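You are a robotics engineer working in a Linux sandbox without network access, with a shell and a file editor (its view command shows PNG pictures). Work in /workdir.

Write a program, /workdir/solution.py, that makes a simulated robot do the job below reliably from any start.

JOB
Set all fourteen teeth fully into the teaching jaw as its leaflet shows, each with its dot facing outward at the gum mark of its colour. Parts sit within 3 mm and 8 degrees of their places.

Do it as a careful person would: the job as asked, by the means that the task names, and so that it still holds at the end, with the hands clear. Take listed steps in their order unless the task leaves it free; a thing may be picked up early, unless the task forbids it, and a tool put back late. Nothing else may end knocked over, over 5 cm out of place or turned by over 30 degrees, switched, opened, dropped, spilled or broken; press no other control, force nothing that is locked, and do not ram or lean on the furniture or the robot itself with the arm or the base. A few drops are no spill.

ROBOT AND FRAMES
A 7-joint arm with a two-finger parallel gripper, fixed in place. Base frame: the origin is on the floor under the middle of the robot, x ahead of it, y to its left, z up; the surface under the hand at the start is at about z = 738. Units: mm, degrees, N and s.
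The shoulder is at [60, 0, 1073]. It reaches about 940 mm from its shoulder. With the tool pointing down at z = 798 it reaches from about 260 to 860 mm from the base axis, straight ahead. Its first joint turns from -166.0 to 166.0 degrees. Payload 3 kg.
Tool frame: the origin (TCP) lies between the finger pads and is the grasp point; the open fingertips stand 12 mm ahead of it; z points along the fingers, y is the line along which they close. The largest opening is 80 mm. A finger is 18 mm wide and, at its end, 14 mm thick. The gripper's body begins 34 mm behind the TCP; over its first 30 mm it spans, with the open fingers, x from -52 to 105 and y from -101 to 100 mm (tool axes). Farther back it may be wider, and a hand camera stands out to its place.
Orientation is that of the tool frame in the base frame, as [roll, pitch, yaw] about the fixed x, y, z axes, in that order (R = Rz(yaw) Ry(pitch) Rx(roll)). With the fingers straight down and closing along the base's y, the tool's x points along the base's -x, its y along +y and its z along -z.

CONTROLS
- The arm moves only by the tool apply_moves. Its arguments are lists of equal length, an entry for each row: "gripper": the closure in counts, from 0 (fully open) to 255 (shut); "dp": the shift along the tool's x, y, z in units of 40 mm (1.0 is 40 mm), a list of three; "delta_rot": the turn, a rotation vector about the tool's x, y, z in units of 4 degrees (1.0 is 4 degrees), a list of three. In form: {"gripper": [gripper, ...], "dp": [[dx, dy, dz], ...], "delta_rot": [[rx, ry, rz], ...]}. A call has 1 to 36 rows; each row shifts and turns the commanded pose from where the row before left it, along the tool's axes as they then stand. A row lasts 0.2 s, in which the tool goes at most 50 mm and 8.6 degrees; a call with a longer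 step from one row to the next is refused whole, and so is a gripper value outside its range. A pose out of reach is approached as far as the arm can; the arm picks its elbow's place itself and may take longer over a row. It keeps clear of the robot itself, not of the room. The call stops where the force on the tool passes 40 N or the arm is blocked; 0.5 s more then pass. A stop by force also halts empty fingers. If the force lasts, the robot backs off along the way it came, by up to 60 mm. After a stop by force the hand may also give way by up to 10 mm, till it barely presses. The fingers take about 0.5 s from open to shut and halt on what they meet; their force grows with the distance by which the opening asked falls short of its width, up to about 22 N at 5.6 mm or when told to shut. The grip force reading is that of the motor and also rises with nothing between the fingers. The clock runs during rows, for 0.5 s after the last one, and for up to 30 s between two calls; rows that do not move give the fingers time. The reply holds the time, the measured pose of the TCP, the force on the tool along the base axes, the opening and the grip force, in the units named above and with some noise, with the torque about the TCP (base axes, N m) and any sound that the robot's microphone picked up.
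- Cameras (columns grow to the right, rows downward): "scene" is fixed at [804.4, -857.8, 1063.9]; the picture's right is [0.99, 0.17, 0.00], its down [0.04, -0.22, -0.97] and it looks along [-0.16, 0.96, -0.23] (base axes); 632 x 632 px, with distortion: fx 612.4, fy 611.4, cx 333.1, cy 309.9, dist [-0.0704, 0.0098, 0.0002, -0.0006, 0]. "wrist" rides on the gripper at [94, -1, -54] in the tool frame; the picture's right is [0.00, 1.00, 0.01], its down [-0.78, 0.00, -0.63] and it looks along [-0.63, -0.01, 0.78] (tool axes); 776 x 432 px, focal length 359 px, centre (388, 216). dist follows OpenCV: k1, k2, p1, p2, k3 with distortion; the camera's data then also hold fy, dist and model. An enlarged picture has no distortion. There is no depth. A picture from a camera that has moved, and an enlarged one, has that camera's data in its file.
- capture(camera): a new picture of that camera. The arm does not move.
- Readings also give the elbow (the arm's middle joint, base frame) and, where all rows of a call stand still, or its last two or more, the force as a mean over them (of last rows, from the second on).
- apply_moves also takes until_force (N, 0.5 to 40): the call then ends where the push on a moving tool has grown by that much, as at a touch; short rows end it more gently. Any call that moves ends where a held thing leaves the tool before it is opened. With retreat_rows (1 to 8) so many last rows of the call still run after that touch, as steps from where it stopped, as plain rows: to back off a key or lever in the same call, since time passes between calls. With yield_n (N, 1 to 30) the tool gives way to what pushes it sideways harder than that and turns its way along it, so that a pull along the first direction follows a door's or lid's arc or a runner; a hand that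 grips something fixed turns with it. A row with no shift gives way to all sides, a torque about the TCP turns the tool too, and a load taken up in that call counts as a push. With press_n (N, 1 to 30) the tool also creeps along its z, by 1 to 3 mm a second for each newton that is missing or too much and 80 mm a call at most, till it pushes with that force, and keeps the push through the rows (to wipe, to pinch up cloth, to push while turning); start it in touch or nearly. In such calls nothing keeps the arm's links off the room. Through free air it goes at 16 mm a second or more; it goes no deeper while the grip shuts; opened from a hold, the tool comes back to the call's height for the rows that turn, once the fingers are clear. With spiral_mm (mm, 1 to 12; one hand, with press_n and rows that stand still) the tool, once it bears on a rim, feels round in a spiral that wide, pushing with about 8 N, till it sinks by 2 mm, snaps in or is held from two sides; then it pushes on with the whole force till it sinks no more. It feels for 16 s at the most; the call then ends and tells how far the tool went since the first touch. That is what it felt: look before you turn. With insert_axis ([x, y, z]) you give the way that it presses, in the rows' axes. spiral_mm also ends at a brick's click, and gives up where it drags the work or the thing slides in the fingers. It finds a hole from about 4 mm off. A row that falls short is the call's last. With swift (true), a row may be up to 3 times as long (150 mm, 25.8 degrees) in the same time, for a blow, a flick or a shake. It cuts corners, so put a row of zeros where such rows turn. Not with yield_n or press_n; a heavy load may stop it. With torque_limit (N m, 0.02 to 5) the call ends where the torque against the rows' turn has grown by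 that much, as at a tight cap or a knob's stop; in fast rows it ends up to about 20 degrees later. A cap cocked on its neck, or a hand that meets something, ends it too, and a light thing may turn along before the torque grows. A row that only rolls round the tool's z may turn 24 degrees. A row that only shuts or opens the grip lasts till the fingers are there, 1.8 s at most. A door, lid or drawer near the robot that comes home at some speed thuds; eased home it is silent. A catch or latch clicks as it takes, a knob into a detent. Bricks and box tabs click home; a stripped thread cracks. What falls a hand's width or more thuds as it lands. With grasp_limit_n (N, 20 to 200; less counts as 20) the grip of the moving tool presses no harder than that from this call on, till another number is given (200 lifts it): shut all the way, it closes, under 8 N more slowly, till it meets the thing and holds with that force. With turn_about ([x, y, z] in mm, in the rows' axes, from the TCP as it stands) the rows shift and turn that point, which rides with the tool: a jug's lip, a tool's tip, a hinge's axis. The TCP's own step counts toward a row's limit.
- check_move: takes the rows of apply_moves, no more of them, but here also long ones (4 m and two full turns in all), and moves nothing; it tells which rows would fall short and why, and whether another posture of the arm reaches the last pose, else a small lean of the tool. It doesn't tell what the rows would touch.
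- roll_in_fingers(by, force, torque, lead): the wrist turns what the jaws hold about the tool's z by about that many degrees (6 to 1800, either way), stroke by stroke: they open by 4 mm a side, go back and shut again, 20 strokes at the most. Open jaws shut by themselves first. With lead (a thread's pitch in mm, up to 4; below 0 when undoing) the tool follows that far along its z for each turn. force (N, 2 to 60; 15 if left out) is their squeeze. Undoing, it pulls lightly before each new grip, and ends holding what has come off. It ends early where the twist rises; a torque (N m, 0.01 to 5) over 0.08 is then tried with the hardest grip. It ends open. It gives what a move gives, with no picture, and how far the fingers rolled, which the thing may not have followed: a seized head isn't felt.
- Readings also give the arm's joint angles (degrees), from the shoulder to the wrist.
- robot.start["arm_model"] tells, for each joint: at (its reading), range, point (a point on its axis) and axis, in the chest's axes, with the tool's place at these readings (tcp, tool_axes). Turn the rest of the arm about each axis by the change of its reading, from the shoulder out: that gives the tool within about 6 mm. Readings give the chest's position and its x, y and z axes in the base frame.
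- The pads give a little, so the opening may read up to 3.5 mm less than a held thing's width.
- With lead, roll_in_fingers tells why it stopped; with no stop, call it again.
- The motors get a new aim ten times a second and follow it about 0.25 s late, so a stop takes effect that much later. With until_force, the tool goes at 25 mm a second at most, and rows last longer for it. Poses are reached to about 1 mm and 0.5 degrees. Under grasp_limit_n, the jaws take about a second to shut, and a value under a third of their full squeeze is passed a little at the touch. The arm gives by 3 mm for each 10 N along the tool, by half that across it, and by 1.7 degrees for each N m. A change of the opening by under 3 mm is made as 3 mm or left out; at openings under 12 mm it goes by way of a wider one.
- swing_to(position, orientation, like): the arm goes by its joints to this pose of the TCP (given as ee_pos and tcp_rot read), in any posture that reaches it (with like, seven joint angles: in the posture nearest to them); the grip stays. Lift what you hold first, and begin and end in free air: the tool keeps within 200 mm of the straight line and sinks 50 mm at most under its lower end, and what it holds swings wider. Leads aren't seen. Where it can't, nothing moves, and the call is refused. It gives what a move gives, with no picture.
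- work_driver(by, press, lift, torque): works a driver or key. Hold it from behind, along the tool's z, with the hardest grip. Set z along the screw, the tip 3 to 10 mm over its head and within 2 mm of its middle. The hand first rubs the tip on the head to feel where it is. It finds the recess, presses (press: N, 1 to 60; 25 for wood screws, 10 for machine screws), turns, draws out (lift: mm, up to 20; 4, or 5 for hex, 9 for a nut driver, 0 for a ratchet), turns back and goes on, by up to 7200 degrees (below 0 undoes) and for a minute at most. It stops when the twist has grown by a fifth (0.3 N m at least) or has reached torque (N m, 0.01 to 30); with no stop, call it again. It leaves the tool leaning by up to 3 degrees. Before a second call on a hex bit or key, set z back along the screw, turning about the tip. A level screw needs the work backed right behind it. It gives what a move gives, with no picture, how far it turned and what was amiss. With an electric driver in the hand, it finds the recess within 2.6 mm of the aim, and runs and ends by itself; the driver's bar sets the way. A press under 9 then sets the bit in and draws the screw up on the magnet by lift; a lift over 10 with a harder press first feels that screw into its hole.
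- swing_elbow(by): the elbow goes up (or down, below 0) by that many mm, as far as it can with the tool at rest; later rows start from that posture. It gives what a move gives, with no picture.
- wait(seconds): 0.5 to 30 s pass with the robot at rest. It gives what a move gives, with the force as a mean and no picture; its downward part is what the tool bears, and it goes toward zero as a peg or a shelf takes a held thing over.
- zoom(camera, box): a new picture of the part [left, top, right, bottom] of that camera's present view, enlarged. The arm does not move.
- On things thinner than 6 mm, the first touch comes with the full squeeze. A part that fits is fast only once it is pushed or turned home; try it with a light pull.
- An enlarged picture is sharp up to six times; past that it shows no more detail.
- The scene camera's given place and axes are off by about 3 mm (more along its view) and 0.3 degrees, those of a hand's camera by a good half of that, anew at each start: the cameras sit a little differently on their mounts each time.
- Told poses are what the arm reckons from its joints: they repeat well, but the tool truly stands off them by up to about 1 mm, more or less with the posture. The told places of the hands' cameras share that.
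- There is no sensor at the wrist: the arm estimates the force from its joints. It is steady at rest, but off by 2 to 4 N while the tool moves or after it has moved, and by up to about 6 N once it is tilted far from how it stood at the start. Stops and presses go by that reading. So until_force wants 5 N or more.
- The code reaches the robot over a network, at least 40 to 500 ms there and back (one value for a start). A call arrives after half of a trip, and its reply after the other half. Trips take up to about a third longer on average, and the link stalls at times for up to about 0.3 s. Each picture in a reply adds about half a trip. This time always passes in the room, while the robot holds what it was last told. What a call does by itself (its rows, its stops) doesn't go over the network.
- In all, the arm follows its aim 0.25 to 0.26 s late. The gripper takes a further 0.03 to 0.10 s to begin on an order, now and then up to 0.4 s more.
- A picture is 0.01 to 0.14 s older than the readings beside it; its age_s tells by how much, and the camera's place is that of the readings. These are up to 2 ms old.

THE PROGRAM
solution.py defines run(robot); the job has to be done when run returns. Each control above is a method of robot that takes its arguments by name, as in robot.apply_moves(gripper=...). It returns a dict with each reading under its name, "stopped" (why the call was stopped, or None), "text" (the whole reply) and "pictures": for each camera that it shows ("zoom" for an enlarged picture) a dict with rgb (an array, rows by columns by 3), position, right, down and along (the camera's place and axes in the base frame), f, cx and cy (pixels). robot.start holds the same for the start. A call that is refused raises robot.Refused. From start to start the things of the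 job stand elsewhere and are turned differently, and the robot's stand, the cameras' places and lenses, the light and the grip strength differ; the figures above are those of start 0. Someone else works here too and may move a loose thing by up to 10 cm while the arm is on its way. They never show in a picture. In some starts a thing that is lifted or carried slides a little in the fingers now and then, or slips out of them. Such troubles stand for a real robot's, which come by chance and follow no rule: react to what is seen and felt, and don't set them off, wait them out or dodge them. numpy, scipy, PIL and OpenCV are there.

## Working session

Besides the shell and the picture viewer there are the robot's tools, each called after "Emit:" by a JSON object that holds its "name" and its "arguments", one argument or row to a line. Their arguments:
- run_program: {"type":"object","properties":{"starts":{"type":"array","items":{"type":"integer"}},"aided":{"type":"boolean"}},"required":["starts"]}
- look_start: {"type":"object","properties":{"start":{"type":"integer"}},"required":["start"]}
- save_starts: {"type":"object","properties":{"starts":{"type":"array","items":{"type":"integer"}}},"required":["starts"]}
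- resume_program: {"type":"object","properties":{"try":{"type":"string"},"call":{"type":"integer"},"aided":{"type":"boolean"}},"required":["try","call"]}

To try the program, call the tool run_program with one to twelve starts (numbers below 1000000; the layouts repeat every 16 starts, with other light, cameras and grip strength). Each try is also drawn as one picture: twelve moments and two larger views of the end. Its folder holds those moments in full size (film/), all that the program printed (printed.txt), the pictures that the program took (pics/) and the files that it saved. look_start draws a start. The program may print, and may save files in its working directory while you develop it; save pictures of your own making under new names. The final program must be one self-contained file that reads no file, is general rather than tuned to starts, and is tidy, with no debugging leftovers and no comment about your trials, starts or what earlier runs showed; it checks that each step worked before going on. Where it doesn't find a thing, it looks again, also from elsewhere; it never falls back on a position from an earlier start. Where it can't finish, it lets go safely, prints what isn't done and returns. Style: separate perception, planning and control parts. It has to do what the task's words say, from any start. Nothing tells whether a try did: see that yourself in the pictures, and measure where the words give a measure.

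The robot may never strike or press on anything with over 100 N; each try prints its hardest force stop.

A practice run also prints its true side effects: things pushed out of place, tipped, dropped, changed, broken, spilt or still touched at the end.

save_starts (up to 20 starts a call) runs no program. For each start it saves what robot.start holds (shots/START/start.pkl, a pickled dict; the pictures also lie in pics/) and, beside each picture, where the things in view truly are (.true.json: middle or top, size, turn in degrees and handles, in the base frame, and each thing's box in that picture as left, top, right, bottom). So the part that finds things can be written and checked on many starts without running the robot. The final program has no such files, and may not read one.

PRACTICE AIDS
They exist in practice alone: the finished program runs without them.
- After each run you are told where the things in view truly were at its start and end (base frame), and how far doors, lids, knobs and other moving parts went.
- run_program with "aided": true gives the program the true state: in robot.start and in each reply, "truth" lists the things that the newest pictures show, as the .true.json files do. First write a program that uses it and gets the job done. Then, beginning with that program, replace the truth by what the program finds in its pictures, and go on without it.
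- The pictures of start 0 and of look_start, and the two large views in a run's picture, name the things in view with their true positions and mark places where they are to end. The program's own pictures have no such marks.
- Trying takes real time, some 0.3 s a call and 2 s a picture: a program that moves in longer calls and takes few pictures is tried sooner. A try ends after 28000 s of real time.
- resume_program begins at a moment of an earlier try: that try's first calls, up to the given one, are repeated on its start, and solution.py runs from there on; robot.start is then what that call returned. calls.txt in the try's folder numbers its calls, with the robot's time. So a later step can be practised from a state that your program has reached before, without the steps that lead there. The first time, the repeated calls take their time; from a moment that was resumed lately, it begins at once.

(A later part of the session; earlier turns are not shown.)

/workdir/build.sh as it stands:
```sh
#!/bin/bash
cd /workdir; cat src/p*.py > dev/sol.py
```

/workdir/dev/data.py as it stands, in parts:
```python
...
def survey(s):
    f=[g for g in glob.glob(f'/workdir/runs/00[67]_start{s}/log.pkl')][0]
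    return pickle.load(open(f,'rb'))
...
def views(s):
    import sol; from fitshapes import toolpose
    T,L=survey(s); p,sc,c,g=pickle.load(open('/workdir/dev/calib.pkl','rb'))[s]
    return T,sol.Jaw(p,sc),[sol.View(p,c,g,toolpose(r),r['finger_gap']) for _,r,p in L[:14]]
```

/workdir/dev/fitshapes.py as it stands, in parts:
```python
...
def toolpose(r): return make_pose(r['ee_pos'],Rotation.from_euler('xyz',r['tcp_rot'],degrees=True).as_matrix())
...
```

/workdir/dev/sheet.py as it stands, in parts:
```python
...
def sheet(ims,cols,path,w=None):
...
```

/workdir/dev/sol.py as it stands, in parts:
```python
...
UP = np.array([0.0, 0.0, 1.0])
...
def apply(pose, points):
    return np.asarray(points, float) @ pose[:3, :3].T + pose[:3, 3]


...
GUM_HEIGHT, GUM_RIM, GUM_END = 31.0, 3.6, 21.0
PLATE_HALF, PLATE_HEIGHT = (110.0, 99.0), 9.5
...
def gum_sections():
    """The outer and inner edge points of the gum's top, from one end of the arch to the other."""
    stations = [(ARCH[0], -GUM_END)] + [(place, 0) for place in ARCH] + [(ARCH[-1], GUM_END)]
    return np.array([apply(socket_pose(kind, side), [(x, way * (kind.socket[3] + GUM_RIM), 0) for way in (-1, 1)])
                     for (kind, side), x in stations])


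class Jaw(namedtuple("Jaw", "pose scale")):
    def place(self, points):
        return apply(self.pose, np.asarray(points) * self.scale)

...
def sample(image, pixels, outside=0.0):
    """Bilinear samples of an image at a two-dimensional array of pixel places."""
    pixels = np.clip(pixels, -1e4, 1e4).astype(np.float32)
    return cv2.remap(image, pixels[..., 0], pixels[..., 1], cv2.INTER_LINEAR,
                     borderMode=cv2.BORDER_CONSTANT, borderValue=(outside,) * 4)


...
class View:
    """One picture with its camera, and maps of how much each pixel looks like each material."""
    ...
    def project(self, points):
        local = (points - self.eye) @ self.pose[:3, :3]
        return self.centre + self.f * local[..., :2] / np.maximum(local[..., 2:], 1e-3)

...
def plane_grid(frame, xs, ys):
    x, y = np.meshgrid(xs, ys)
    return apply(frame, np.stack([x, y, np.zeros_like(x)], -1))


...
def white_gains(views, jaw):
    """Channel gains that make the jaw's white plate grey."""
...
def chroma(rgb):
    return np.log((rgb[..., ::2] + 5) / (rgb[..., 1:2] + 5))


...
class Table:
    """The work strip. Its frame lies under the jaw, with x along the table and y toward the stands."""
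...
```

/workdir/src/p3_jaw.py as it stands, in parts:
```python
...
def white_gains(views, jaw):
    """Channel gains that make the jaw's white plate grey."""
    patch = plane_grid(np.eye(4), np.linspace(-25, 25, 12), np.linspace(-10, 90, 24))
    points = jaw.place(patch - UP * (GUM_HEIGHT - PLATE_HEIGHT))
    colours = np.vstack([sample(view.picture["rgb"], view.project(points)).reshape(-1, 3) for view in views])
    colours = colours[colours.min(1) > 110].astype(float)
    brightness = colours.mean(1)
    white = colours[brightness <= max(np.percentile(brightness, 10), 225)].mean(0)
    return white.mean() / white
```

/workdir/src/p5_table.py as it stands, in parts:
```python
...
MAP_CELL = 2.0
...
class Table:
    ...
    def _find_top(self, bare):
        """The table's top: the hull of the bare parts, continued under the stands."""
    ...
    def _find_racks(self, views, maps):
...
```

```bash
cd /workdir && cat src/p4_toothfit.py src/p5_table.py dev/base0.py dev/data.py dev/t_table.py dev/sheet.py
```

```text
# =============================================================================================
# Perception: the pose of one tooth
# =============================================================================================

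Outline = namedtuple("Outline", "points normals inner outer")
Fit = namedtuple("Fit", "pose score edges")

# How far a pose may be expected to differ from its guess: three shifts, three turns.
FREE = (15, 15, 15, 40, 40, 40)
STANDING = (15, 15, 8, 0.01, 0.01, 40)


def depth_inside(polygon, normals, pixels):
    """How far pixels lie inside a convex polygon (below 0 outside)."""
    return ((polygon * normals).sum(1) - pixels @ normals.T).min(1)


def outline(shape, pose, view, spacing):
    """Points (tooth frame) on the edges that the tooth shows, with the labels on both sides."""
    hulls = []
    for part in shape.back_to_front(apply(inverse(pose), view.eye)):
        pixels = view.project(apply(pose, part.points))
        order = cv2.convexHull(pixels.astype(np.float32), returnPoints=False)[:, 0]
        sides = pixels[np.roll(order, -1)] - pixels[order]
        hulls.append((part, order, pixels[order], unit(sides[:, ::-1] * [1, -1]), length(sides)))
    step = spacing * view.pixels_per_mm(pose[:3, 3])
    found = []
    for rank, (part, order, _, normals, lengths) in enumerate(hulls):
        ends = np.cumsum(lengths)
        along = np.arange(step / 2, ends[-1], step)
        side = np.searchsorted(ends, along)
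        rest = ((ends[side] - along) / lengths[side])[:, None]
        points = part.points[order[side]] * rest + part.points[np.roll(order, -1)[side]] * (1 - rest)
        beyond = view.project(apply(pose, points)) + normals[side] * 0.25 * step / spacing
        outer, seen = np.zeros(len(points), int), np.ones(len(points), bool)
        for other_rank, (other, _, polygon, other_normals, _) in enumerate(hulls):
            if other_rank != rank:
                depth = depth_inside(polygon, other_normals, beyond)
                if other_rank < rank:
                    outer[depth > 0] = other.label
                else:
                    seen &= depth < -0.6 * step / spacing
        seen &= outer != part.label
        found.append((points[seen], normals[side][seen], np.full(seen.sum(), part.label), outer[seen]))
    return Outline(*map(np.concatenate, zip(*found)))


def find_edges(view, kind, line, pixels, reach, hidden):
    """For each outline point, the offset (pixels) to the likeliest edge within reach, and its weight."""
    step = max(0.7, reach / 10)
    count = int(np.ceil(reach / step))
    offsets = np.arange(-count - 4, count + 5) * step
    probes = pixels[:, None] + offsets[:, None] * line.normals[:, None]
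    colour = np.log(sample(view.rgb, probes) + 20)
    paint, ivory = sample(view.paint(kind), probes), sample(view.ivory, probes)
    own = np.where((line.inner == PAINT)[:, None], paint, np.where((line.outer == PAINT)[:, None], 1 - paint, ivory))

    def window(values, shift):
        return values[:, 4 + shift:values.shape[1] - 4 + shift]

    before, slope, after = (length(window(colour, k + 1) - window(colour, k - 1)) for k in (-1, 0, 1))
    drop = sum(window(own, -k) - window(own, k) for k in (2, 3, 4)) / 3
    merit = (slope >= before) * (slope >= after) * slope ** 2 / (slope ** 2 + 0.12 ** 2) * np.maximum(0.25 + drop, 0)
    best = (merit * np.exp(-0.7 * (offsets[4:-4] / reach) ** 2)).argmax(1)
    before, slope, after, merit = (a[np.arange(len(best)), best] for a in (before, slope, after, merit))
    peak = np.clip(0.5 * (after - before) / np.maximum(2 * slope - before - after, 1e-6), -0.5, 0.5)
    offset = offsets[4 + best] + peak * step
    ends = np.stack([pixels, pixels + offset[:, None] * line.normals], 1)
    visible = sample(hidden, ends, 1).max(1) == 0
    return offset, np.minimum(merit, 1.0) * visible, visible


def refine(shape, pose, views, hidden, reaches, spread=FREE, axes=np.eye(3), spacing=1.5):
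    """Moves a guess till its outlines lie on edges of the pictures; spread is along the given axes."""
    guess = pose
    stiffness = np.kron(np.eye(2), axes.T) / np.array(spread, float)[:, None]
    for reach in reaches:
        pivot = apply(pose, shape.middle)
        rows, gaps, weights, widths = [], [], [], []
        for view, mask in zip(views, hidden):
            line = outline(shape, pose, view, spacing)
            if not len(line.points):
                continue
            points, zoom = apply(pose, line.points), view.pixels_per_mm(pivot)
            pixels = view.project(points)
            span = max(reach, 2.0 / zoom)
            offset, weight, _ = find_edges(view, shape.kind, line, pixels, span * zoom, mask)
            pull = np.c_[line.normals, -((pixels - view.centre) * line.normals).sum(1) / view.f] @ view.pose[:3, :3].T
            rows.append(np.c_[pull, np.radians(np.cross(points - pivot, pull))])
            gaps.append(offset * view.depth(points) / view.f)
            widths.append(np.full(len(points), 0.3 * span))
            weights.append(weight)
        if not rows:
            break
        rows, gaps, weights, widths = map(np.concatenate, (rows, gaps, weights, widths))
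        strayed = np.r_[pivot - apply(guess, shape.middle), turn_vector(pose[:3, :3] @ guess[:3, :3].T)]
        prior, move = stiffness.T @ stiffness, np.zeros(6)
        for slack in (3.0, 1.5, 1.0):
            trust = weights / (1 + ((gaps - rows @ move) / (slack * widths)) ** 2) ** 2 / (4 * widths ** 2 + 0.1)
            move = np.linalg.solve((rows.T * trust) @ rows + prior, rows.T @ (trust * gaps) - prior @ strayed)
        pose = shifted(turned(pose, turn(move[3:]), pivot), move[:3])
    return pose


# =============================================================================================
# Perception: the table, the leaflet stands behind the work, and the racks
# =============================================================================================

MAP_CELL = 2.0
RACK_HALF = (100.5, 58.0)
RACK_CUPS = np.array([(x, -30.0, 0) for x in (-75, -25, 25, 75)] + [(x, 30.0, 0) for x in (-50, 0, 50)])
RACK_CUP_HALF = 13.5

Rack = namedtuple("Rack", "pose overturned")


def chroma(rgb):
    return np.log((rgb[..., ::2] + 5) / (rgb[..., 1:2] + 5))


def mosaic(views, images, grid):
    """The mean of per-view images over the points of a grid; nearer views count more."""
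    total, weights = 0.0, 1e-9
    for view, image in zip(views, images):
        pixels = view.project(grid)
        weight = (sample(view.fingers, pixels, 1) == 0) * (view.depth(grid) > 50) * (400 / length(grid - view.eye)) ** 3
        total = total + np.atleast_3d(sample(image, pixels)) * weight[..., None]
        weights = weights + weight[..., None]
    return np.float32(total / weights)


def surfaces(views, jaw):
    """For each view, three maps: bare table, cream card and mint-green rack."""
    xs = np.arange(-330, 331, 6.0)
    around = plane_grid(make_pose([*jaw.pose[:2, 3], jaw.table]), xs, xs)
    samples = [sample(view.rgb * (1 - view.fingers[..., None]), view.project(around)).reshape(-1, 3) for view in views]
    samples = [colours[colours.min(1) > 35] for colours in samples]
    colours = np.vstack(samples)
    cool = colours[chroma(colours)[:, 0] < -0.03]
    tint = np.median(chroma(cool[cool[:, 1] <= np.percentile(cool[:, 1], 70)]), 0)
    maps = []
    for view, colours in zip(views, samples):
        alike = colours[length(chroma(colours) - tint) < 0.07]
        smooth = cv2.GaussianBlur(view.rgb, (0, 0), 1.0)
        shade, hue = smooth[..., 1] / np.median((alike if len(alike) > 50 else cool)[:, 1]), chroma(smooth)
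        rack = (shade > 1.35) & (hue[..., 0] < -0.07) & (hue[..., 1] < 0.06)
        card = (shade > 1.05) & (np.abs(hue[..., 0] - 0.03) < 0.07) & (np.abs(hue[..., 1] + 0.07) < 0.11)
        bare = (length(hue - tint) < np.clip(0.6 * length(tint), 0.06, 0.1)) & (shade > 0.35) & (shade < 1.7) & ~rack
        maps.append(np.dstack([bare, card, rack]).astype(np.float32))
    return maps


class Table:
    """The work strip. Its frame lies under the jaw, with x along the table and y toward the stands."""

    def __init__(self, views, jaw):
        self.z, self.scale = jaw.table, jaw.scale
        maps = surfaces(views, jaw)
        self.frame = self._find_frame(views, maps, np.r_[jaw.pose[:2, 3], self.z])
        self.xs, self.ys = np.arange(-640, 641, MAP_CELL), np.arange(-340, 341, MAP_CELL)
        self.grid = plane_grid(self.frame, self.xs, self.ys)
        bare, card, _ = cv2.split(mosaic(views, maps, self.grid))
        on_plate = (np.abs(apply(inverse(jaw.pose), self.grid)[..., :2]) < np.multiply(PLATE_HALF, jaw.scale) + 4).all(-1)
        self.feet = self._find_feet(bare, card * ~on_plate)
        self.racks = self._find_racks(views, maps)
        self.top = self._find_top((bare > 0.5) & (self.ys[:, None] < self.feet))
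        self.to_edge = ndimage.distance_transform_edt(self.top) * MAP_CELL

    @staticmethod
    def _find_frame(views, maps, origin):
        """The table's long edges are the direction along which its outline is sharpest."""
        xs = np.arange(-520, 521, 4.0)
        grid = plane_grid(make_pose(origin), xs, xs)
        points = (grid - origin)[(mosaic(views, maps, grid)[..., 0] > 0.5) & (length(grid - origin) < 520)]
        points = points + np.random.default_rng(0).uniform(-2, 2, points.shape)

        def sharpness(angle):
            profile = np.histogram(points @ towards(angle), np.arange(-520, 521, 4))[0].astype(float)
            return np.sum(ndimage.gaussian_filter1d(profile, 1.5, order=1) ** 2)

        return make_pose(origin, turn(UP * (max(bearing(origin) + np.arange(-50, 51), key=sharpness) - 90)))

    def _find_feet(self, bare, card):
        """For each x, the y at which the bare table gives way to the card of a stand."""
        bare, card = (ndimage.uniform_filter(a, (4, 9)) for a in (bare, card))
        beyond = np.roll(ndimage.uniform_filter1d(card, 20, axis=0), -12, 0)
        onset = (np.roll(card, -3, 0) - np.roll(card, 3, 0)) * (0.15 + np.roll(bare, 5, 0)) * beyond
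        onset[self.ys < 60] = 0
        found = onset.max(0) > 0.15
        if found.sum() < 60:
            return np.full(len(self.xs), self.ys[-1])
        feet = ndimage.median_filter(self.ys[onset.argmax(0)][found], 51, mode="mirror") - 3.0
        return ndimage.minimum_filter1d(np.interp(self.xs, self.xs[found], feet), 15)

    def _find_top(self, bare):
        """The table's top: the hull of the bare parts, continued under the stands."""
        pieces, count = ndimage.label(ndimage.binary_opening(bare, np.ones((7, 7))))
        sizes = ndimage.sum(bare, pieces, np.arange(count + 1)) * (np.arange(count + 1) > 0)
        rows, columns = np.nonzero((sizes > 0.1 * sizes.max())[pieces])
        widths = np.bincount(rows, minlength=len(self.ys))
        front = np.argmax(widths > 0.45 * widths.max())
        depths = np.bincount(columns[rows >= front], minlength=len(self.xs))
        left, right = np.nonzero(depths > 25)[0][[0, -1]]
        top = np.zeros(bare.shape, bool)
        top[front:, max(left, 1):min(right, len(self.xs) - 1)] = True
        return top

    def _find_racks(self, views, maps):
        mint = mosaic(views, maps, self.grid + UP * RACK_PLATE * self.scale)[..., 2]
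        filled = cv2.morphologyEx(np.float32(mint > 0.5), cv2.MORPH_CLOSE, np.ones((21, 21)))
        half = int(62 * self.scale)
        rectangle = corners((-RACK_HALF[0], -RACK_HALF[1], 0), (*RACK_HALF, 0)) * self.scale / MAP_CELL
        racks = []
        for _ in range(2):
            best, pose = 0.5, None
            for yaw in range(0, 180, 2):
                template = np.zeros((2 * half + 1,) * 2, np.float32)
                fill_hull(template, (rectangle @ turn(UP * yaw).T)[:, :2] + half, 1.0)
                _, match, _, (u, v) = cv2.minMaxLoc(cv2.matchTemplate(filled, template / template.sum(), cv2.TM_CCORR))
                if match > best:
                    best, pose = match, make_pose(self.grid[v + half, u + half], self.frame[:3, :3] @ turn(UP * yaw))
            if pose is None:
                break
            local = apply(inverse(pose), self.grid) / self.scale
            filled[(np.abs(local[..., :2]) < np.add(RACK_HALF, 8)).all(-1)] = 0
            # The cups show as dark spots on the plate; an overturned rack shows none.
            plain = [np.mean([mint[length(local - way * cup) < 11].mean() for cup in RACK_CUPS]) for way in (1, -1)]
            racks.append(Rack(pose @ make_pose(axes=turn(UP * 180 * np.argmin(plain))), min(plain) > 0.8))
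        return racks

    def local(self, points):
        return apply(inverse(self.frame), points)

    def edge_distance(self, points):
        """How far points lie inside the table's edges."""
        cells = np.round((self.local(points)[..., :2] - (self.xs[0], self.ys[0])) / MAP_CELL).astype(int)
        return self.to_edge[np.clip(cells[..., 1], 0, len(self.ys) - 1), np.clip(cells[..., 0], 0, len(self.xs) - 1)]

    def stand_distance(self, points):
        """How far points lie from the room that a stand fills, whichever way round it faces."""
        x, y, z = np.moveaxis(self.local(points), -1, 0)
        before = np.interp(x, self.xs, self.feet) - y
        slopes = np.minimum(0.87 * (before + 0.577 * np.maximum(z - 5, 0)), 0.95 * (before + 10 + 0.32 * z))
        overhang = np.maximum(0.87 * (before + 198 - 0.577 * z), before + 33)
        return np.maximum(np.minimum(slopes, overhang), z - 287)

    def in_strip(self, point):
        return self.edge_distance(point) > 0 and self.stand_distance(np.r_[point[:2], self.z]) > -15

    def middle_line(self, x):
        front = self.ys[self.top.any(1).argmax()]
        return apply(self.frame, (x, (front + np.median(self.feet)) / 2, 0))


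import numpy as np, pickle, json
from scipy.spatial.transform import Rotation as Rot
def pose(r):
    return np.array(r['ee_pos'],float), Rot.from_euler('xyz',r['tcp_rot'],degrees=True).as_matrix()
def down(yaw):
    # tool x points along heading yaw (deg); camera sits on that side
    c,s=np.cos(np.radians(yaw)),np.sin(np.radians(yaw))
    x=np.array([c,s,0]); z=np.array([0,0,-1.]); return np.stack([x,np.cross(z,x),z],1)
class Arm:
    def __init__(s,robot):
        s.r=robot; s.last=robot.start; s.g=0
    def rows(s,p,R,step=45,ang=8):
        p0,R0=pose(s.last)
        rv=Rot.from_matrix(R0.T@R).as_rotvec()
        n=max(1,int(np.ceil(np.linalg.norm(p-p0)/step)),int(np.ceil(np.degrees(np.linalg.norm(rv))/ang)))
        dp=[];dr=[]
        for i in range(n):
            Ri=R0@Rot.from_rotvec(rv*i/n).as_matrix()
            dp.append((Ri.T@(p-p0)/n/40).tolist()); dr.append((np.degrees(rv)/n/4).tolist())
        return dp,dr
    def go(s,p,R,step=45,ang=8,**k):
        dp,dr=s.rows(np.array(p,float),R,step,ang)
        for i in range(0,len(dp),36):
            s.last=s.r.apply_moves(gripper=[s.g]*len(dp[i:i+36]),dp=dp[i:i+36],delta_rot=dr[i:i+36],**k)
            if s.last['stopped']: print('STOP',s.last['stopped']); break
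        return s.last
    def grip(s,g,**k):
        s.g=g; s.last=s.r.apply_moves(gripper=[g],dp=[[0,0,0]],delta_rot=[[0,0,0]],**k); return s.last
def heading_of(r):
    p,R=pose(r); h=np.degrees(np.arctan2(R[1,0],R[0,0])); q=r['joint angles']
    az=np.degrees(np.arctan2(p[1],p[0]-60)); est=az+180-q[6]
    return h+360*np.round((est-h)/360)
def goto(a,p,h):
    p=np.array(p,float); az=np.degrees(np.arctan2(p[1],p[0]-60)); h=az+45+(h-az-45)%360
    h0=heading_of(a.last); p0,_=pose(a.last); n=max(1,int(np.ceil(abs(h-h0)/120)))
    for i in range(1,n+1): r=a.go(p0+(p-p0)*i/n,down(h0+(h-h0)*i/n))
    return r
def wrist_cam(robot,r):
    c=robot.start['pictures']['wrist']; p0,R0=pose(robot.start); p,R=pose(r); M=R@R0.T
    return dict(position=p+M@(c['position']-p0),right=M@c['right'],down=M@c['down'],along=M@c['along'],f=c['f'],cx=c['cx'],cy=c['cy'])
def zoom_at(robot,r,cam,X,half):
    c=wrist_cam(robot,r) if cam=='wrist' else robot.start['pictures']['scene']
    d=np.array(X,float)-c['position']; z=d@c['along']; x=d@c['right']/z; y=d@c['down']/z
    if 'dist' in c:
        k=1+c['dist'][0]*(x*x+y*y); x*=k; y*=k
    u=c['cx']+c['f']*x; v=c['cy']+c['f']*y; h=half*c['f']/z; w=h*(776/432 if cam=='wrist' else 1)
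    W,H=(776,432) if cam=='wrist' else (632,632)
    w=min(w,W/2); h=min(h,H/2); u=np.clip(u,w,W-w); v=np.clip(v,h,H-h)
    o=robot.zoom(camera=cam,box=[float(x) for x in (u-w,v-h,u+w,v+h)]); return o
import pickle,glob
def survey(s):
    f=[g for g in glob.glob(f'/workdir/runs/00[67]_start{s}/log.pkl')][0]
    return pickle.load(open(f,'rb'))
SURVEYS=(0,2,3,6,7,10,11,15)
NAMES=['small incisor tooth','large incisor tooth','canine tooth','small premolar tooth','large premolar tooth','large molar tooth','small molar tooth']
def views(s):
    import sol; from fitshapes import toolpose
    T,L=survey(s); p,sc,c,g=pickle.load(open('/workdir/dev/calib.pkl','rb'))[s]
    return T,sol.Jaw(p,sc),[sol.View(p,c,g,toolpose(r),r['finger_gap']) for _,r,p in L[:14]]
import sys,pickle,time; sys.path.insert(0,'dev')
from sol import *; from data import *; from sheet import sheet
def drawtable(tb,V,scale):
    im=mosaic(V,[v.rgb for v in V],tb.grid).clip(0,255).astype(np.uint8); m=mosaic(V,surfaces(V,jaw),tb.grid)
    px=lambda P:np.round((tb.local(P)[...,:2]-(tb.xs[0],tb.ys[0]))/2).astype(np.int32)
    im[np.clip(((tb.feet-tb.ys[0])/2).round().astype(int),0,340),np.arange(len(tb.xs))]=(255,0,0)
    im[(tb.to_edge>0)&(tb.to_edge<3)]=(255,255,0)
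    for r in tb.racks:
        cv2.polylines(im,[cv2.convexHull(px(apply(r.pose,corners((-100.5,-58,0),(100.5,58,0))*scale)))],True,(255,0,255))
        if not r.overturned:
            for c in px(apply(r.pose,RACK_CUPS*scale)): cv2.circle(im,tuple(map(int,c)),7,(0,0,255))
    return im[::-1][60:290]
if __name__=='__main__':
  ims=[]
  for s in SURVEYS:
    T,jaw,V=views(s); t0=time.time(); tb=Table(V[:5],jaw); print(s,bearing(tb.frame[:3,0]),[(r.pose[:2,3],round(bearing(r.pose[:3,0])),r.overturned) for r in tb.racks],[(t['centre'],t['yaw']) for t in T if 'rack' in t['name']],'%.1f'%(time.time()-t0))
    ims.append(drawtable(tb,V[:5],jaw.scale))
  sheet(ims,2,'pics/a.png')
import numpy as np, cv2
def sheet(ims,cols,path,w=None):
    if w: ims=[cv2.resize(i,(w,int(round(i.shape[0]*w/i.shape[1]))),interpolation=cv2.INTER_AREA) for i in ims]
    H=max(i.shape[0] for i in ims); W=max(i.shape[1] for i in ims); rows=-(-len(ims)//cols)
    o=np.zeros((H*rows,W*cols,3),np.uint8)
    for k,i in enumerate(ims):
        if i.ndim==2: i=np.dstack([i]*3)
        o[k//cols*H:k//cols*H+i.shape[0],k%cols*W:k%cols*W+i.shape[1]]=i
    cv2.imwrite(path,o[...,::-1])
```

View /workdir/pics/a.png

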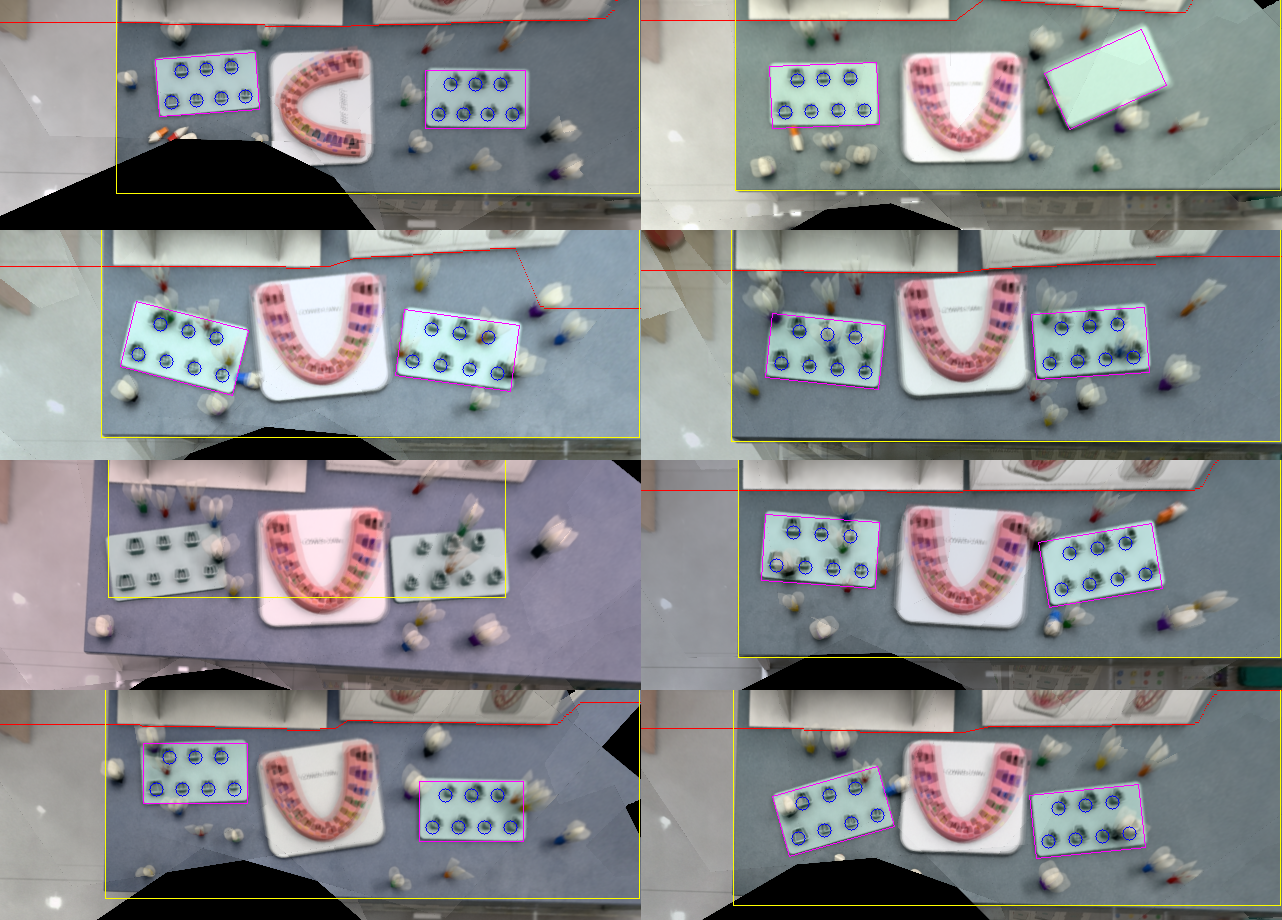

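View /workdir/start0/pics/000_scene.png

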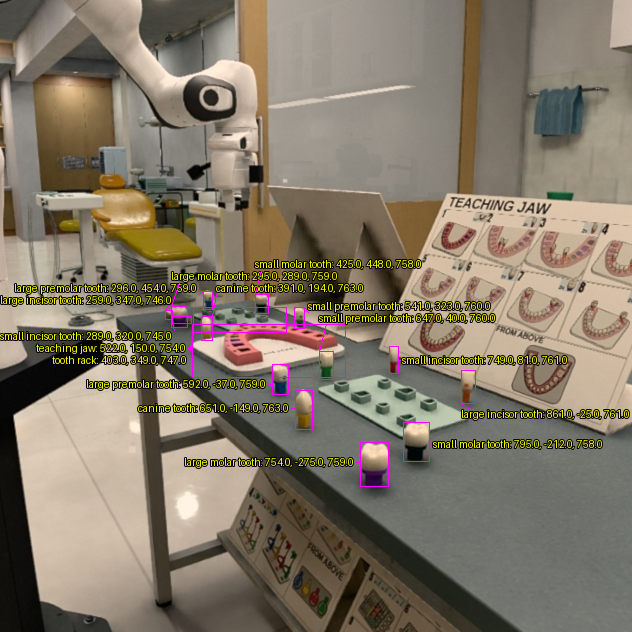

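```bash
cd /workdir && export OMP_NUM_THREADS=1 && cat > dev/t.py <<'E'
import sys,pickle,time; sys.path.insert(0,'dev')
from sol import *; from data import *; from sheet import sheet
np.set_printoptions(precision=2,suppress=True,linewidth=150)
ims=[]
for s in SURVEYS:
    T,jaw,V=views(s)
    patch = plane_grid(np.eye(4), np.linspace(-25, 25, 12), np.linspace(-10, 90, 24))
    points = jaw.place(patch - UP * (GUM_HEIGHT - PLATE_HEIGHT))
    print(s,V[0].gains)
    for v in V[1:4]+V[10:14]:
        c=sample(v.picture['rgb'],v.project(points)).reshape(-1,3); c=c[c.min(1)>110]
        if len(c): print('    ',np.median(c,0),end='')
    print()
    if s in(7,2): ims+= [V[2].picture['rgb'],V[10].picture['rgb']]
sheet(ims,2,'pics/a.png',600)
E
python dev/t.py
```

```text
0 [1.02 0.98 1.  ]
     [215.  220.5 220. ]     [218. 224. 223.]     [236. 242. 242.]     [180. 189. 182.]     [213. 222. 218.]     [217. 228. 222.]     [195. 204. 198.]
2 [0.99 0.99 1.02]
     [254. 255. 254.]     [254. 254. 254.]     [254. 253. 244.]     [253. 254. 252.]     [254. 255. 255.]     [254. 254. 254.]     [218. 220. 216.]
3 [0.95 0.97 1.09]
     [254. 254. 241.]     [254. 254. 244.]     [245. 253. 228.]     [254. 250. 220.]     [254. 254. 238.]     [254. 254. 225.]     [254. 251. 221.]
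6 [0.98 0.98 1.05]
     [223. 233. 218.]     [227. 237. 221.]     [240. 250. 234.]     [224. 219. 205.]     [239. 233. 220.]     [250. 244. 229.]     [230.5 225.  213. ]
7 [1.07 0.99 0.95]
     [238. 232. 251.]     [240. 233. 253.]     [241. 234. 254.]     [208. 226. 234.]     [228. 249. 255.]     [201. 219. 227.]     [195. 213. 221.]
10 [0.97 0.97 1.07]
     [228. 230. 217.]     [228. 230. 217.]     [219. 222. 210.]     [209. 207. 183.]     [217. 215. 192.]     [208. 205. 182.]     [214. 213. 189.]
11 [1.03 0.98 0.99]
     [217. 226. 222.]     [224. 233. 229.]     [201. 209. 205.]     [210. 222. 224.]     [212. 224. 226.]     [211. 223. 225.]     [174. 184. 186.]
15 [1.01 0.99 1.  ]
     [238. 243. 243.]     [209. 214. 214.]     [243. 249. 248.]     [229.5 237.  234. ]     [247. 253. 251.]     [219. 225. 223.]     [208. 214. 212.]
```

View /workdir/pics/a.png

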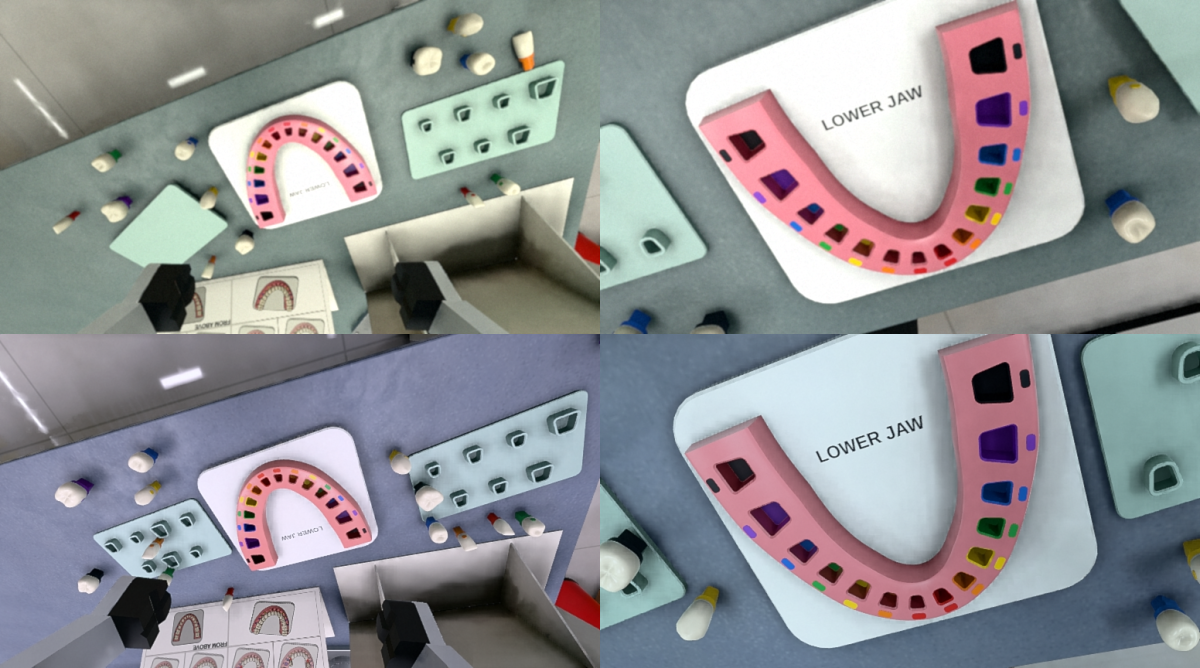

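```bash
cd /workdir && export OMP_NUM_THREADS=1 && python - <<'E'
import re
p='dev/data.py'; s=open(p).read()
s=s[:s.index("    return T,sol.Jaw")]+'''    jaw=sol.Jaw(p,sc); out=[]
    for part in (L[:10],L[10:14]):
        g=sol.white_gains([sol.View(p,c) for _,r,p in part],jaw)
        out+=[sol.View(p,c,g,toolpose(r),r['finger_gap']) for _,r,p in part]
    return T,jaw,out
'''
open(p,'w').write(s)
p='src/p5_table.py'; s=open(p).read()
s=s.replace('''        bare, card = (ndimage.uniform_filter(a, (4, 9)) for a in (bare, card))
''','''        _, pieces, stats, _ = cv2.connectedComponentsWithStats(np.uint8(card > 0.25))
        card = card * (stats[:, cv2.CC_STAT_WIDTH] * MAP_CELL > 150)[pieces]
        bare, card = (ndimage.uniform_filter(a, (4, 9)) for a in (bare, card))
''')
open(p,'w').write(s)
E
./build.sh && python dev/t_table.py && python - <<'E'
import sys; sys.path.insert(0,'/workdir/dev')
from data import *
T,L=survey(10)
for t in T[:6]: print(t)
E
```

```text
0 -45.98109394115379 [(array([753.1 , -57.81]), -46, np.False_), (array([402.21, 348.48]), -42, np.False_)] [([403.0, 349.0, 747.0], -41.0)] 0.9
2 -6.860606821832221 [(array([586.6 , 499.01]), -163, np.True_), (array([ 24.8 , 534.37]), -5, np.False_)] [([579.0, 490.0, 755.0], -164.0)] 0.7
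3 -42.61216865212185 [(array([-25.6 , 554.42]), 53, np.False_), (array([265.42, 534.  ]), -57, np.False_)] [([664.0, 163.0, 742.0], -50.0)] 0.7
6 -47.5995093388509 [(array([754.43, 162.46]), -44, np.False_), (array([385.24, 543.05]), -54, np.False_)] [] 0.7
7 -40.134286447042896 [(array([771.51, 136.61]), -34, np.False_), (array([330.48, 482.29]), -30, np.False_)] [] 0.7
10 -49.27964531315269 [(array([782.49, -25.87]), -39, np.False_), (array([438.39, 416.82]), -53, np.False_)] [([440.0, 419.0, 757.0], -54.0)] 0.7
11 -48.97157174906238 [(array([400.92, 394.68]), -49, np.False_), (array([705.94, -71.62]), -49, np.False_)] [([401.0, 397.0, 754.0], -47.0)] 0.9
15 -41.58951361818989 [(array([347.74, 381.86]), -26, np.False_), (array([714.4 ,  29.69]), -36, np.False_)] [] 0.7
{'name': 'teaching jaw', 'centre': [594.0, 179.0, 765.0], 'size': [251.0, 225.0, 36.0], 'yaw': -53.0, 'tilt': 0, 'foot_top_z': [747.0, 783.0]}
{'name': 'small incisor tooth', 'centre': [415.0, 326.0, 773.0], 'size': [17.0, 18.0, 51.0], 'yaw': -153.0, 'tilt': 0, 'foot_top_z': [747.0, 798.0]}
{'name': 'small incisor tooth', 'centre': [841.0, 46.0, 773.0], 'size': [17.0, 18.0, 51.0], 'yaw': -177.0, 'tilt': 0, 'foot_top_z': [747.0, 798.0]}
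{'name': 'large incisor tooth', 'centre': [941.0, -65.0, 756.0], 'size': [19.0, 20.0, 52.0], 'yaw': -115.0, 'tilt': 90, 'foot_top_z': [743.0, 769.0]}
{'name': 'large incisor tooth', 'centre': [490.0, 295.0, 773.0], 'size': [19.0, 20.0, 52.0], 'yaw': 179.0, 'tilt': 0, 'foot_top_z': [747.0, 799.0]}
{'name': 'canine tooth', 'centre': [321.0, 383.0, 775.0], 'size': [22.0, 24.0, 56.0], 'yaw': -50.0, 'tilt': 0, 'foot_top_z': [747.0, 804.0]}
```

View /workdir/pics/a.png

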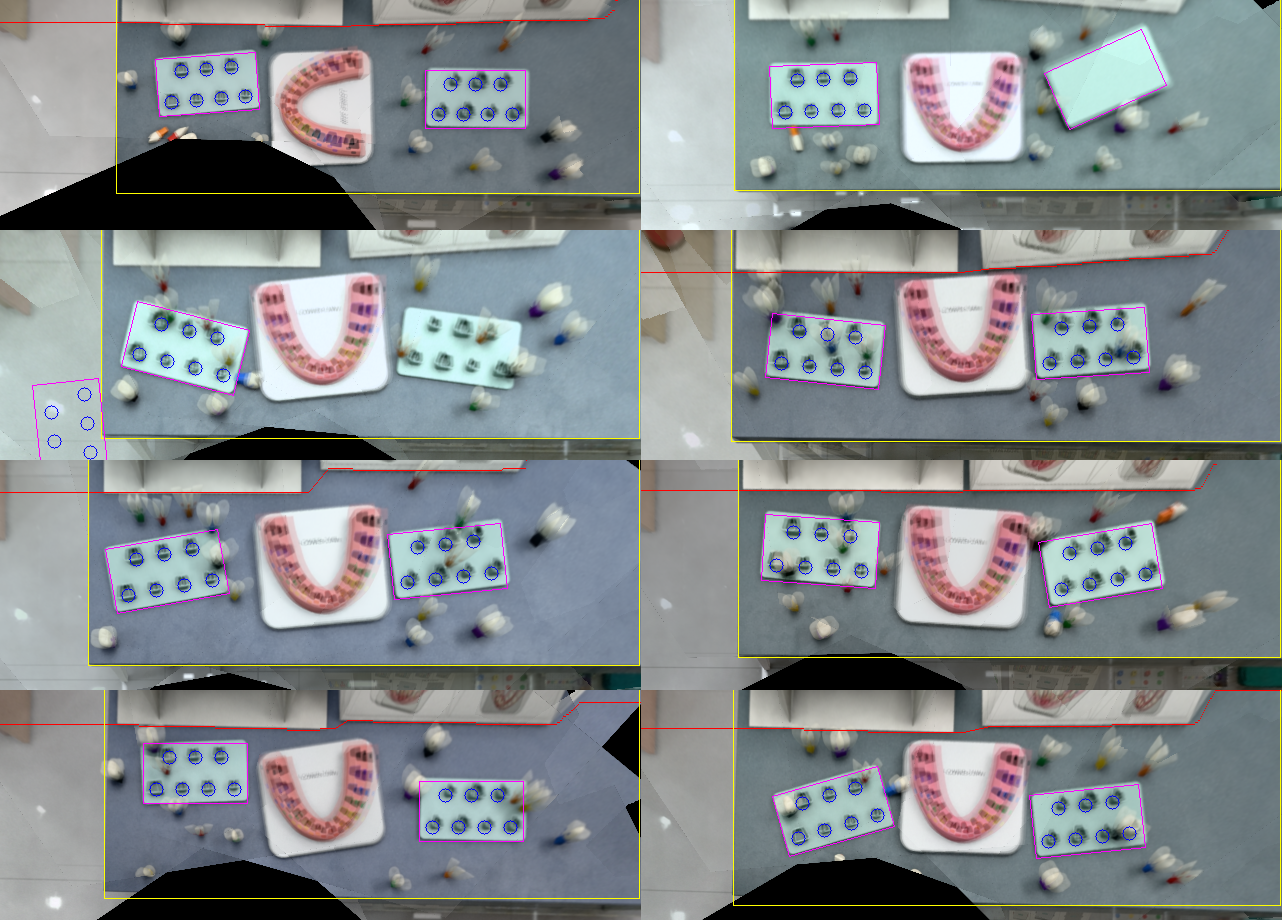

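```bash
cd /workdir && export OMP_NUM_THREADS=1 && cat > dev/t.py <<'E'
import sys,pickle,time; sys.path.insert(0,'dev')
from sol import *; from data import *; from sheet import sheet
np.set_printoptions(precision=2,suppress=True,linewidth=170,sign='+',floatmode='fixed')
for s in SURVEYS:
    T,jaw,V=views(s); tb=Table(V[:5],jaw)
    def col(P,vs=V[:10],f=None):
        o=[]
        for v in vs:
            Q=f(v) if f else P
            c=sample(v.picture['rgb'],v.project(Q.reshape(1,-1,3))).reshape(-1,3).astype(float); c=c[(c.min(1)>30)&(c.max(1)<248)]; o.append(c)
        o=np.vstack(o); return np.median(chroma(o),0),int(np.median(o[:,1])),len(o)
    pl=col(jaw.place(plane_grid(np.eye(4), np.linspace(-25, 25, 12), np.linspace(-10, 90, 24)) - UP * (GUM_HEIGHT - PLATE_HEIGHT)))
    fg=col(None,f=lambda v:apply(v.tool,np.array([(10.5,k*y,z) for k in(-1,1) for y in (56,58,60) for z in(-20,-23,-26,-29)])))
    gum=col(jaw.place(gum_sections()[:,1]*.88+gum_sections()[:,0]*.12))
    card=col(plane_grid(tb.frame,np.linspace(-300,0,20),np.linspace(200,230,5)))
    tab=col(plane_grid(tb.frame,np.linspace(-400,400,40),np.linspace(-140,-120,3)))
    rk=col(plane_grid(tb.frame,np.r_[np.linspace(-350,-200,20),np.linspace(200,350,20)],np.linspace(-10,50,10)))
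    print(s,'plate',*pl,'| rel finger: pl',pl[0]-fg[0],'gum',gum[0]-fg[0],'card',card[0]-fg[0],card[1],'tab',tab[0]-fg[0],tab[1],'rack',rk[0]-fg[0],rk[1],'f',fg[1])
E
python dev/t.py
```

```text
0 plate [-0.03 -0.00] 208 2251 | rel finger: pl [+0.02 +0.01] gum [+0.44 -0.02] card [+0.03 -0.03] 146 tab [-0.08 +0.07] 113 rack [-0.10 +0.00] 172 f 108
numpy/_core/fromnumeric.py:3860: RuntimeWarning: Mean of empty slice.
  return _methods._mean(a, axis=axis, dtype=dtype,
numpy/_core/_methods.py:136: RuntimeWarning: invalid value encountered in divide
  ret = um.true_divide(
numpy/_core/_methods.py:144: RuntimeWarning: invalid value encountered in scalar divide
  ret = ret.dtype.type(ret / rcount)
Traceback (most recent call last):
  File "/workdir/dev/t.py", line 13, in <module>
    fg=col(None,f=lambda v:apply(v.tool,np.array([(10.5,k*y,z) for k in(-1,1) for y in (56,58,60) for z in(-20,-23,-26,-29)])))
  File "/workdir/dev/t.py", line 11, in col
    o=np.vstack(o); return np.median(chroma(o),0),int(np.median(o[:,1])),len(o)
                                                  ~~~^^^^^^^^^^^^^^^^^^^
ValueError: cannot convert float NaN to integer
```

```bash
cd /workdir && export OMP_NUM_THREADS=1 && sed -i 's/int(np.median(o\[:,1\]))/np.median(o[:,1])/; s/for y in (56,58,60) for z in(-20,-23,-26,-29)/for y in (54,56,58) for z in(-14,-17,-20,-23)/' dev/t.py && python dev/t.py 2>/dev/null
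```

```text
0 plate [-0.03 -0.00] 208.0 2251 | rel finger: pl [+0.02 +0.01] gum [+0.44 -0.02] card [+0.03 -0.03] 146.0 tab [-0.08 +0.07] 113.0 rack [-0.11 +0.00] 172.0 f 111.0
2 plate [+0.01 -0.09] 198.0 332 | rel finger: pl [+0.04 -0.03] gum [+0.26 +0.07] card [+0.04 -0.04] 198.0 tab [-0.08 +0.01] 141.0 rack [-0.12 -0.04] 218.0 f 153.0
3 plate [-0.02 -0.10] 239.0 566 | rel finger: pl [+0.02 +0.01] gum [+0.44 +0.05] card [+0.04 -0.04] 159.0 tab [-0.06 +0.08] 149.0 rack [-0.13 -0.03] 203.0 f 160.0
6 plate [-0.04 -0.07] 236.0 2019 | rel finger: pl [+0.02 +0.00] gum [+0.49 +0.10] card [+0.04 -0.06] 133.0 tab [-0.05 +0.08] 117.0 rack [-0.11 -0.03] 190.0 f 146.0
7 plate [+0.03 +0.08] 220.0 862 | rel finger: pl [+0.03 +0.00] gum [+0.46 +0.00] card [+0.03 -0.04] 152.0 tab [-0.05 +0.13] 121.0 rack [-0.11 -0.02] 182.0 f 129.5
10 plate [-0.01 -0.06] 225.0 2224 | rel finger: pl [+0.02 +0.01] gum [+0.49 +0.08] card [+0.05 -0.04] 167.0 tab [-0.08 +0.04] 115.0 rack [-0.12 -0.04] 203.0 f 133.0
11 plate [-0.04 -0.02] 196.0 2264 | rel finger: pl [+nan +nan] gum [+nan +nan] card [+nan +nan] 129.5 tab [+nan +nan] 110.0 rack [+nan +nan] 170.0 f nan
15 plate [-0.02 +0.00] 222.0 2009 | rel finger: pl [+0.02 +0.00] gum [+0.51 +0.10] card [+0.04 -0.05] 137.0 tab [-0.09 +0.03] 114.0 rack [-0.12 -0.04] 164.0 f 120.0
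```

```bash
cd /workdir && export OMP_NUM_THREADS=1 && python - <<'E'
p='src/p3_jaw.py'; s=open(p).read()
a=s.index("    colours = colours[colours.min(1) > 110]"); b=s.index("    return white.mean() / white")
s=s[:a]+'''    colours = colours[(colours.min(1) > 100) & (colours[:, 0] < 1.12 * colours[:, 1])].astype(float)
    if len(colours) < 50:
        return np.ones(3)
    glare = np.maximum(colours.max(1), 248) + 0.1 * (colours.max(1) > 248) * colours.sum(1)
    white = np.median(colours[glare <= np.sort(glare)[49]], 0)
'''+s[b:]
open(p,'w').write(s)
p='src/p5_table.py'; s=open(p).read()
s=s.replace('''        self.racks = self._find_racks(views, maps)
        self.top = self._find_top((bare > 0.5) & (self.ys[:, None] < self.feet))
''','''        self.top = self._find_top((bare > 0.5) & (self.ys[:, None] < self.feet))
        self.racks = self._find_racks(views, maps)
''')
s=s.replace("filled = cv2.morphologyEx(np.float32(mint > 0.5),","filled = cv2.morphologyEx(np.float32((mint > 0.5) & self.top),")
s=s.replace("(np.abs(hue[..., 0] - 0.03) < 0.07)","(np.abs(hue[..., 0] - 0.03) < 0.09)")
open(p,'w').write(s)
E
./build.sh && python dev/t_table.py | cut -c1-30
```

```text
0 -45.98109394115379 [(array([
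2 -6.860606821832221 [(array([
3 -42.61216865212185 [(array([
6 -47.5995093388509 [(array([7
7 -40.134286447042896 [(array(
10 -49.27964531315269 [(array(
11 -48.97157174906238 [(array(
15 -41.58951361818989 [(array(
```

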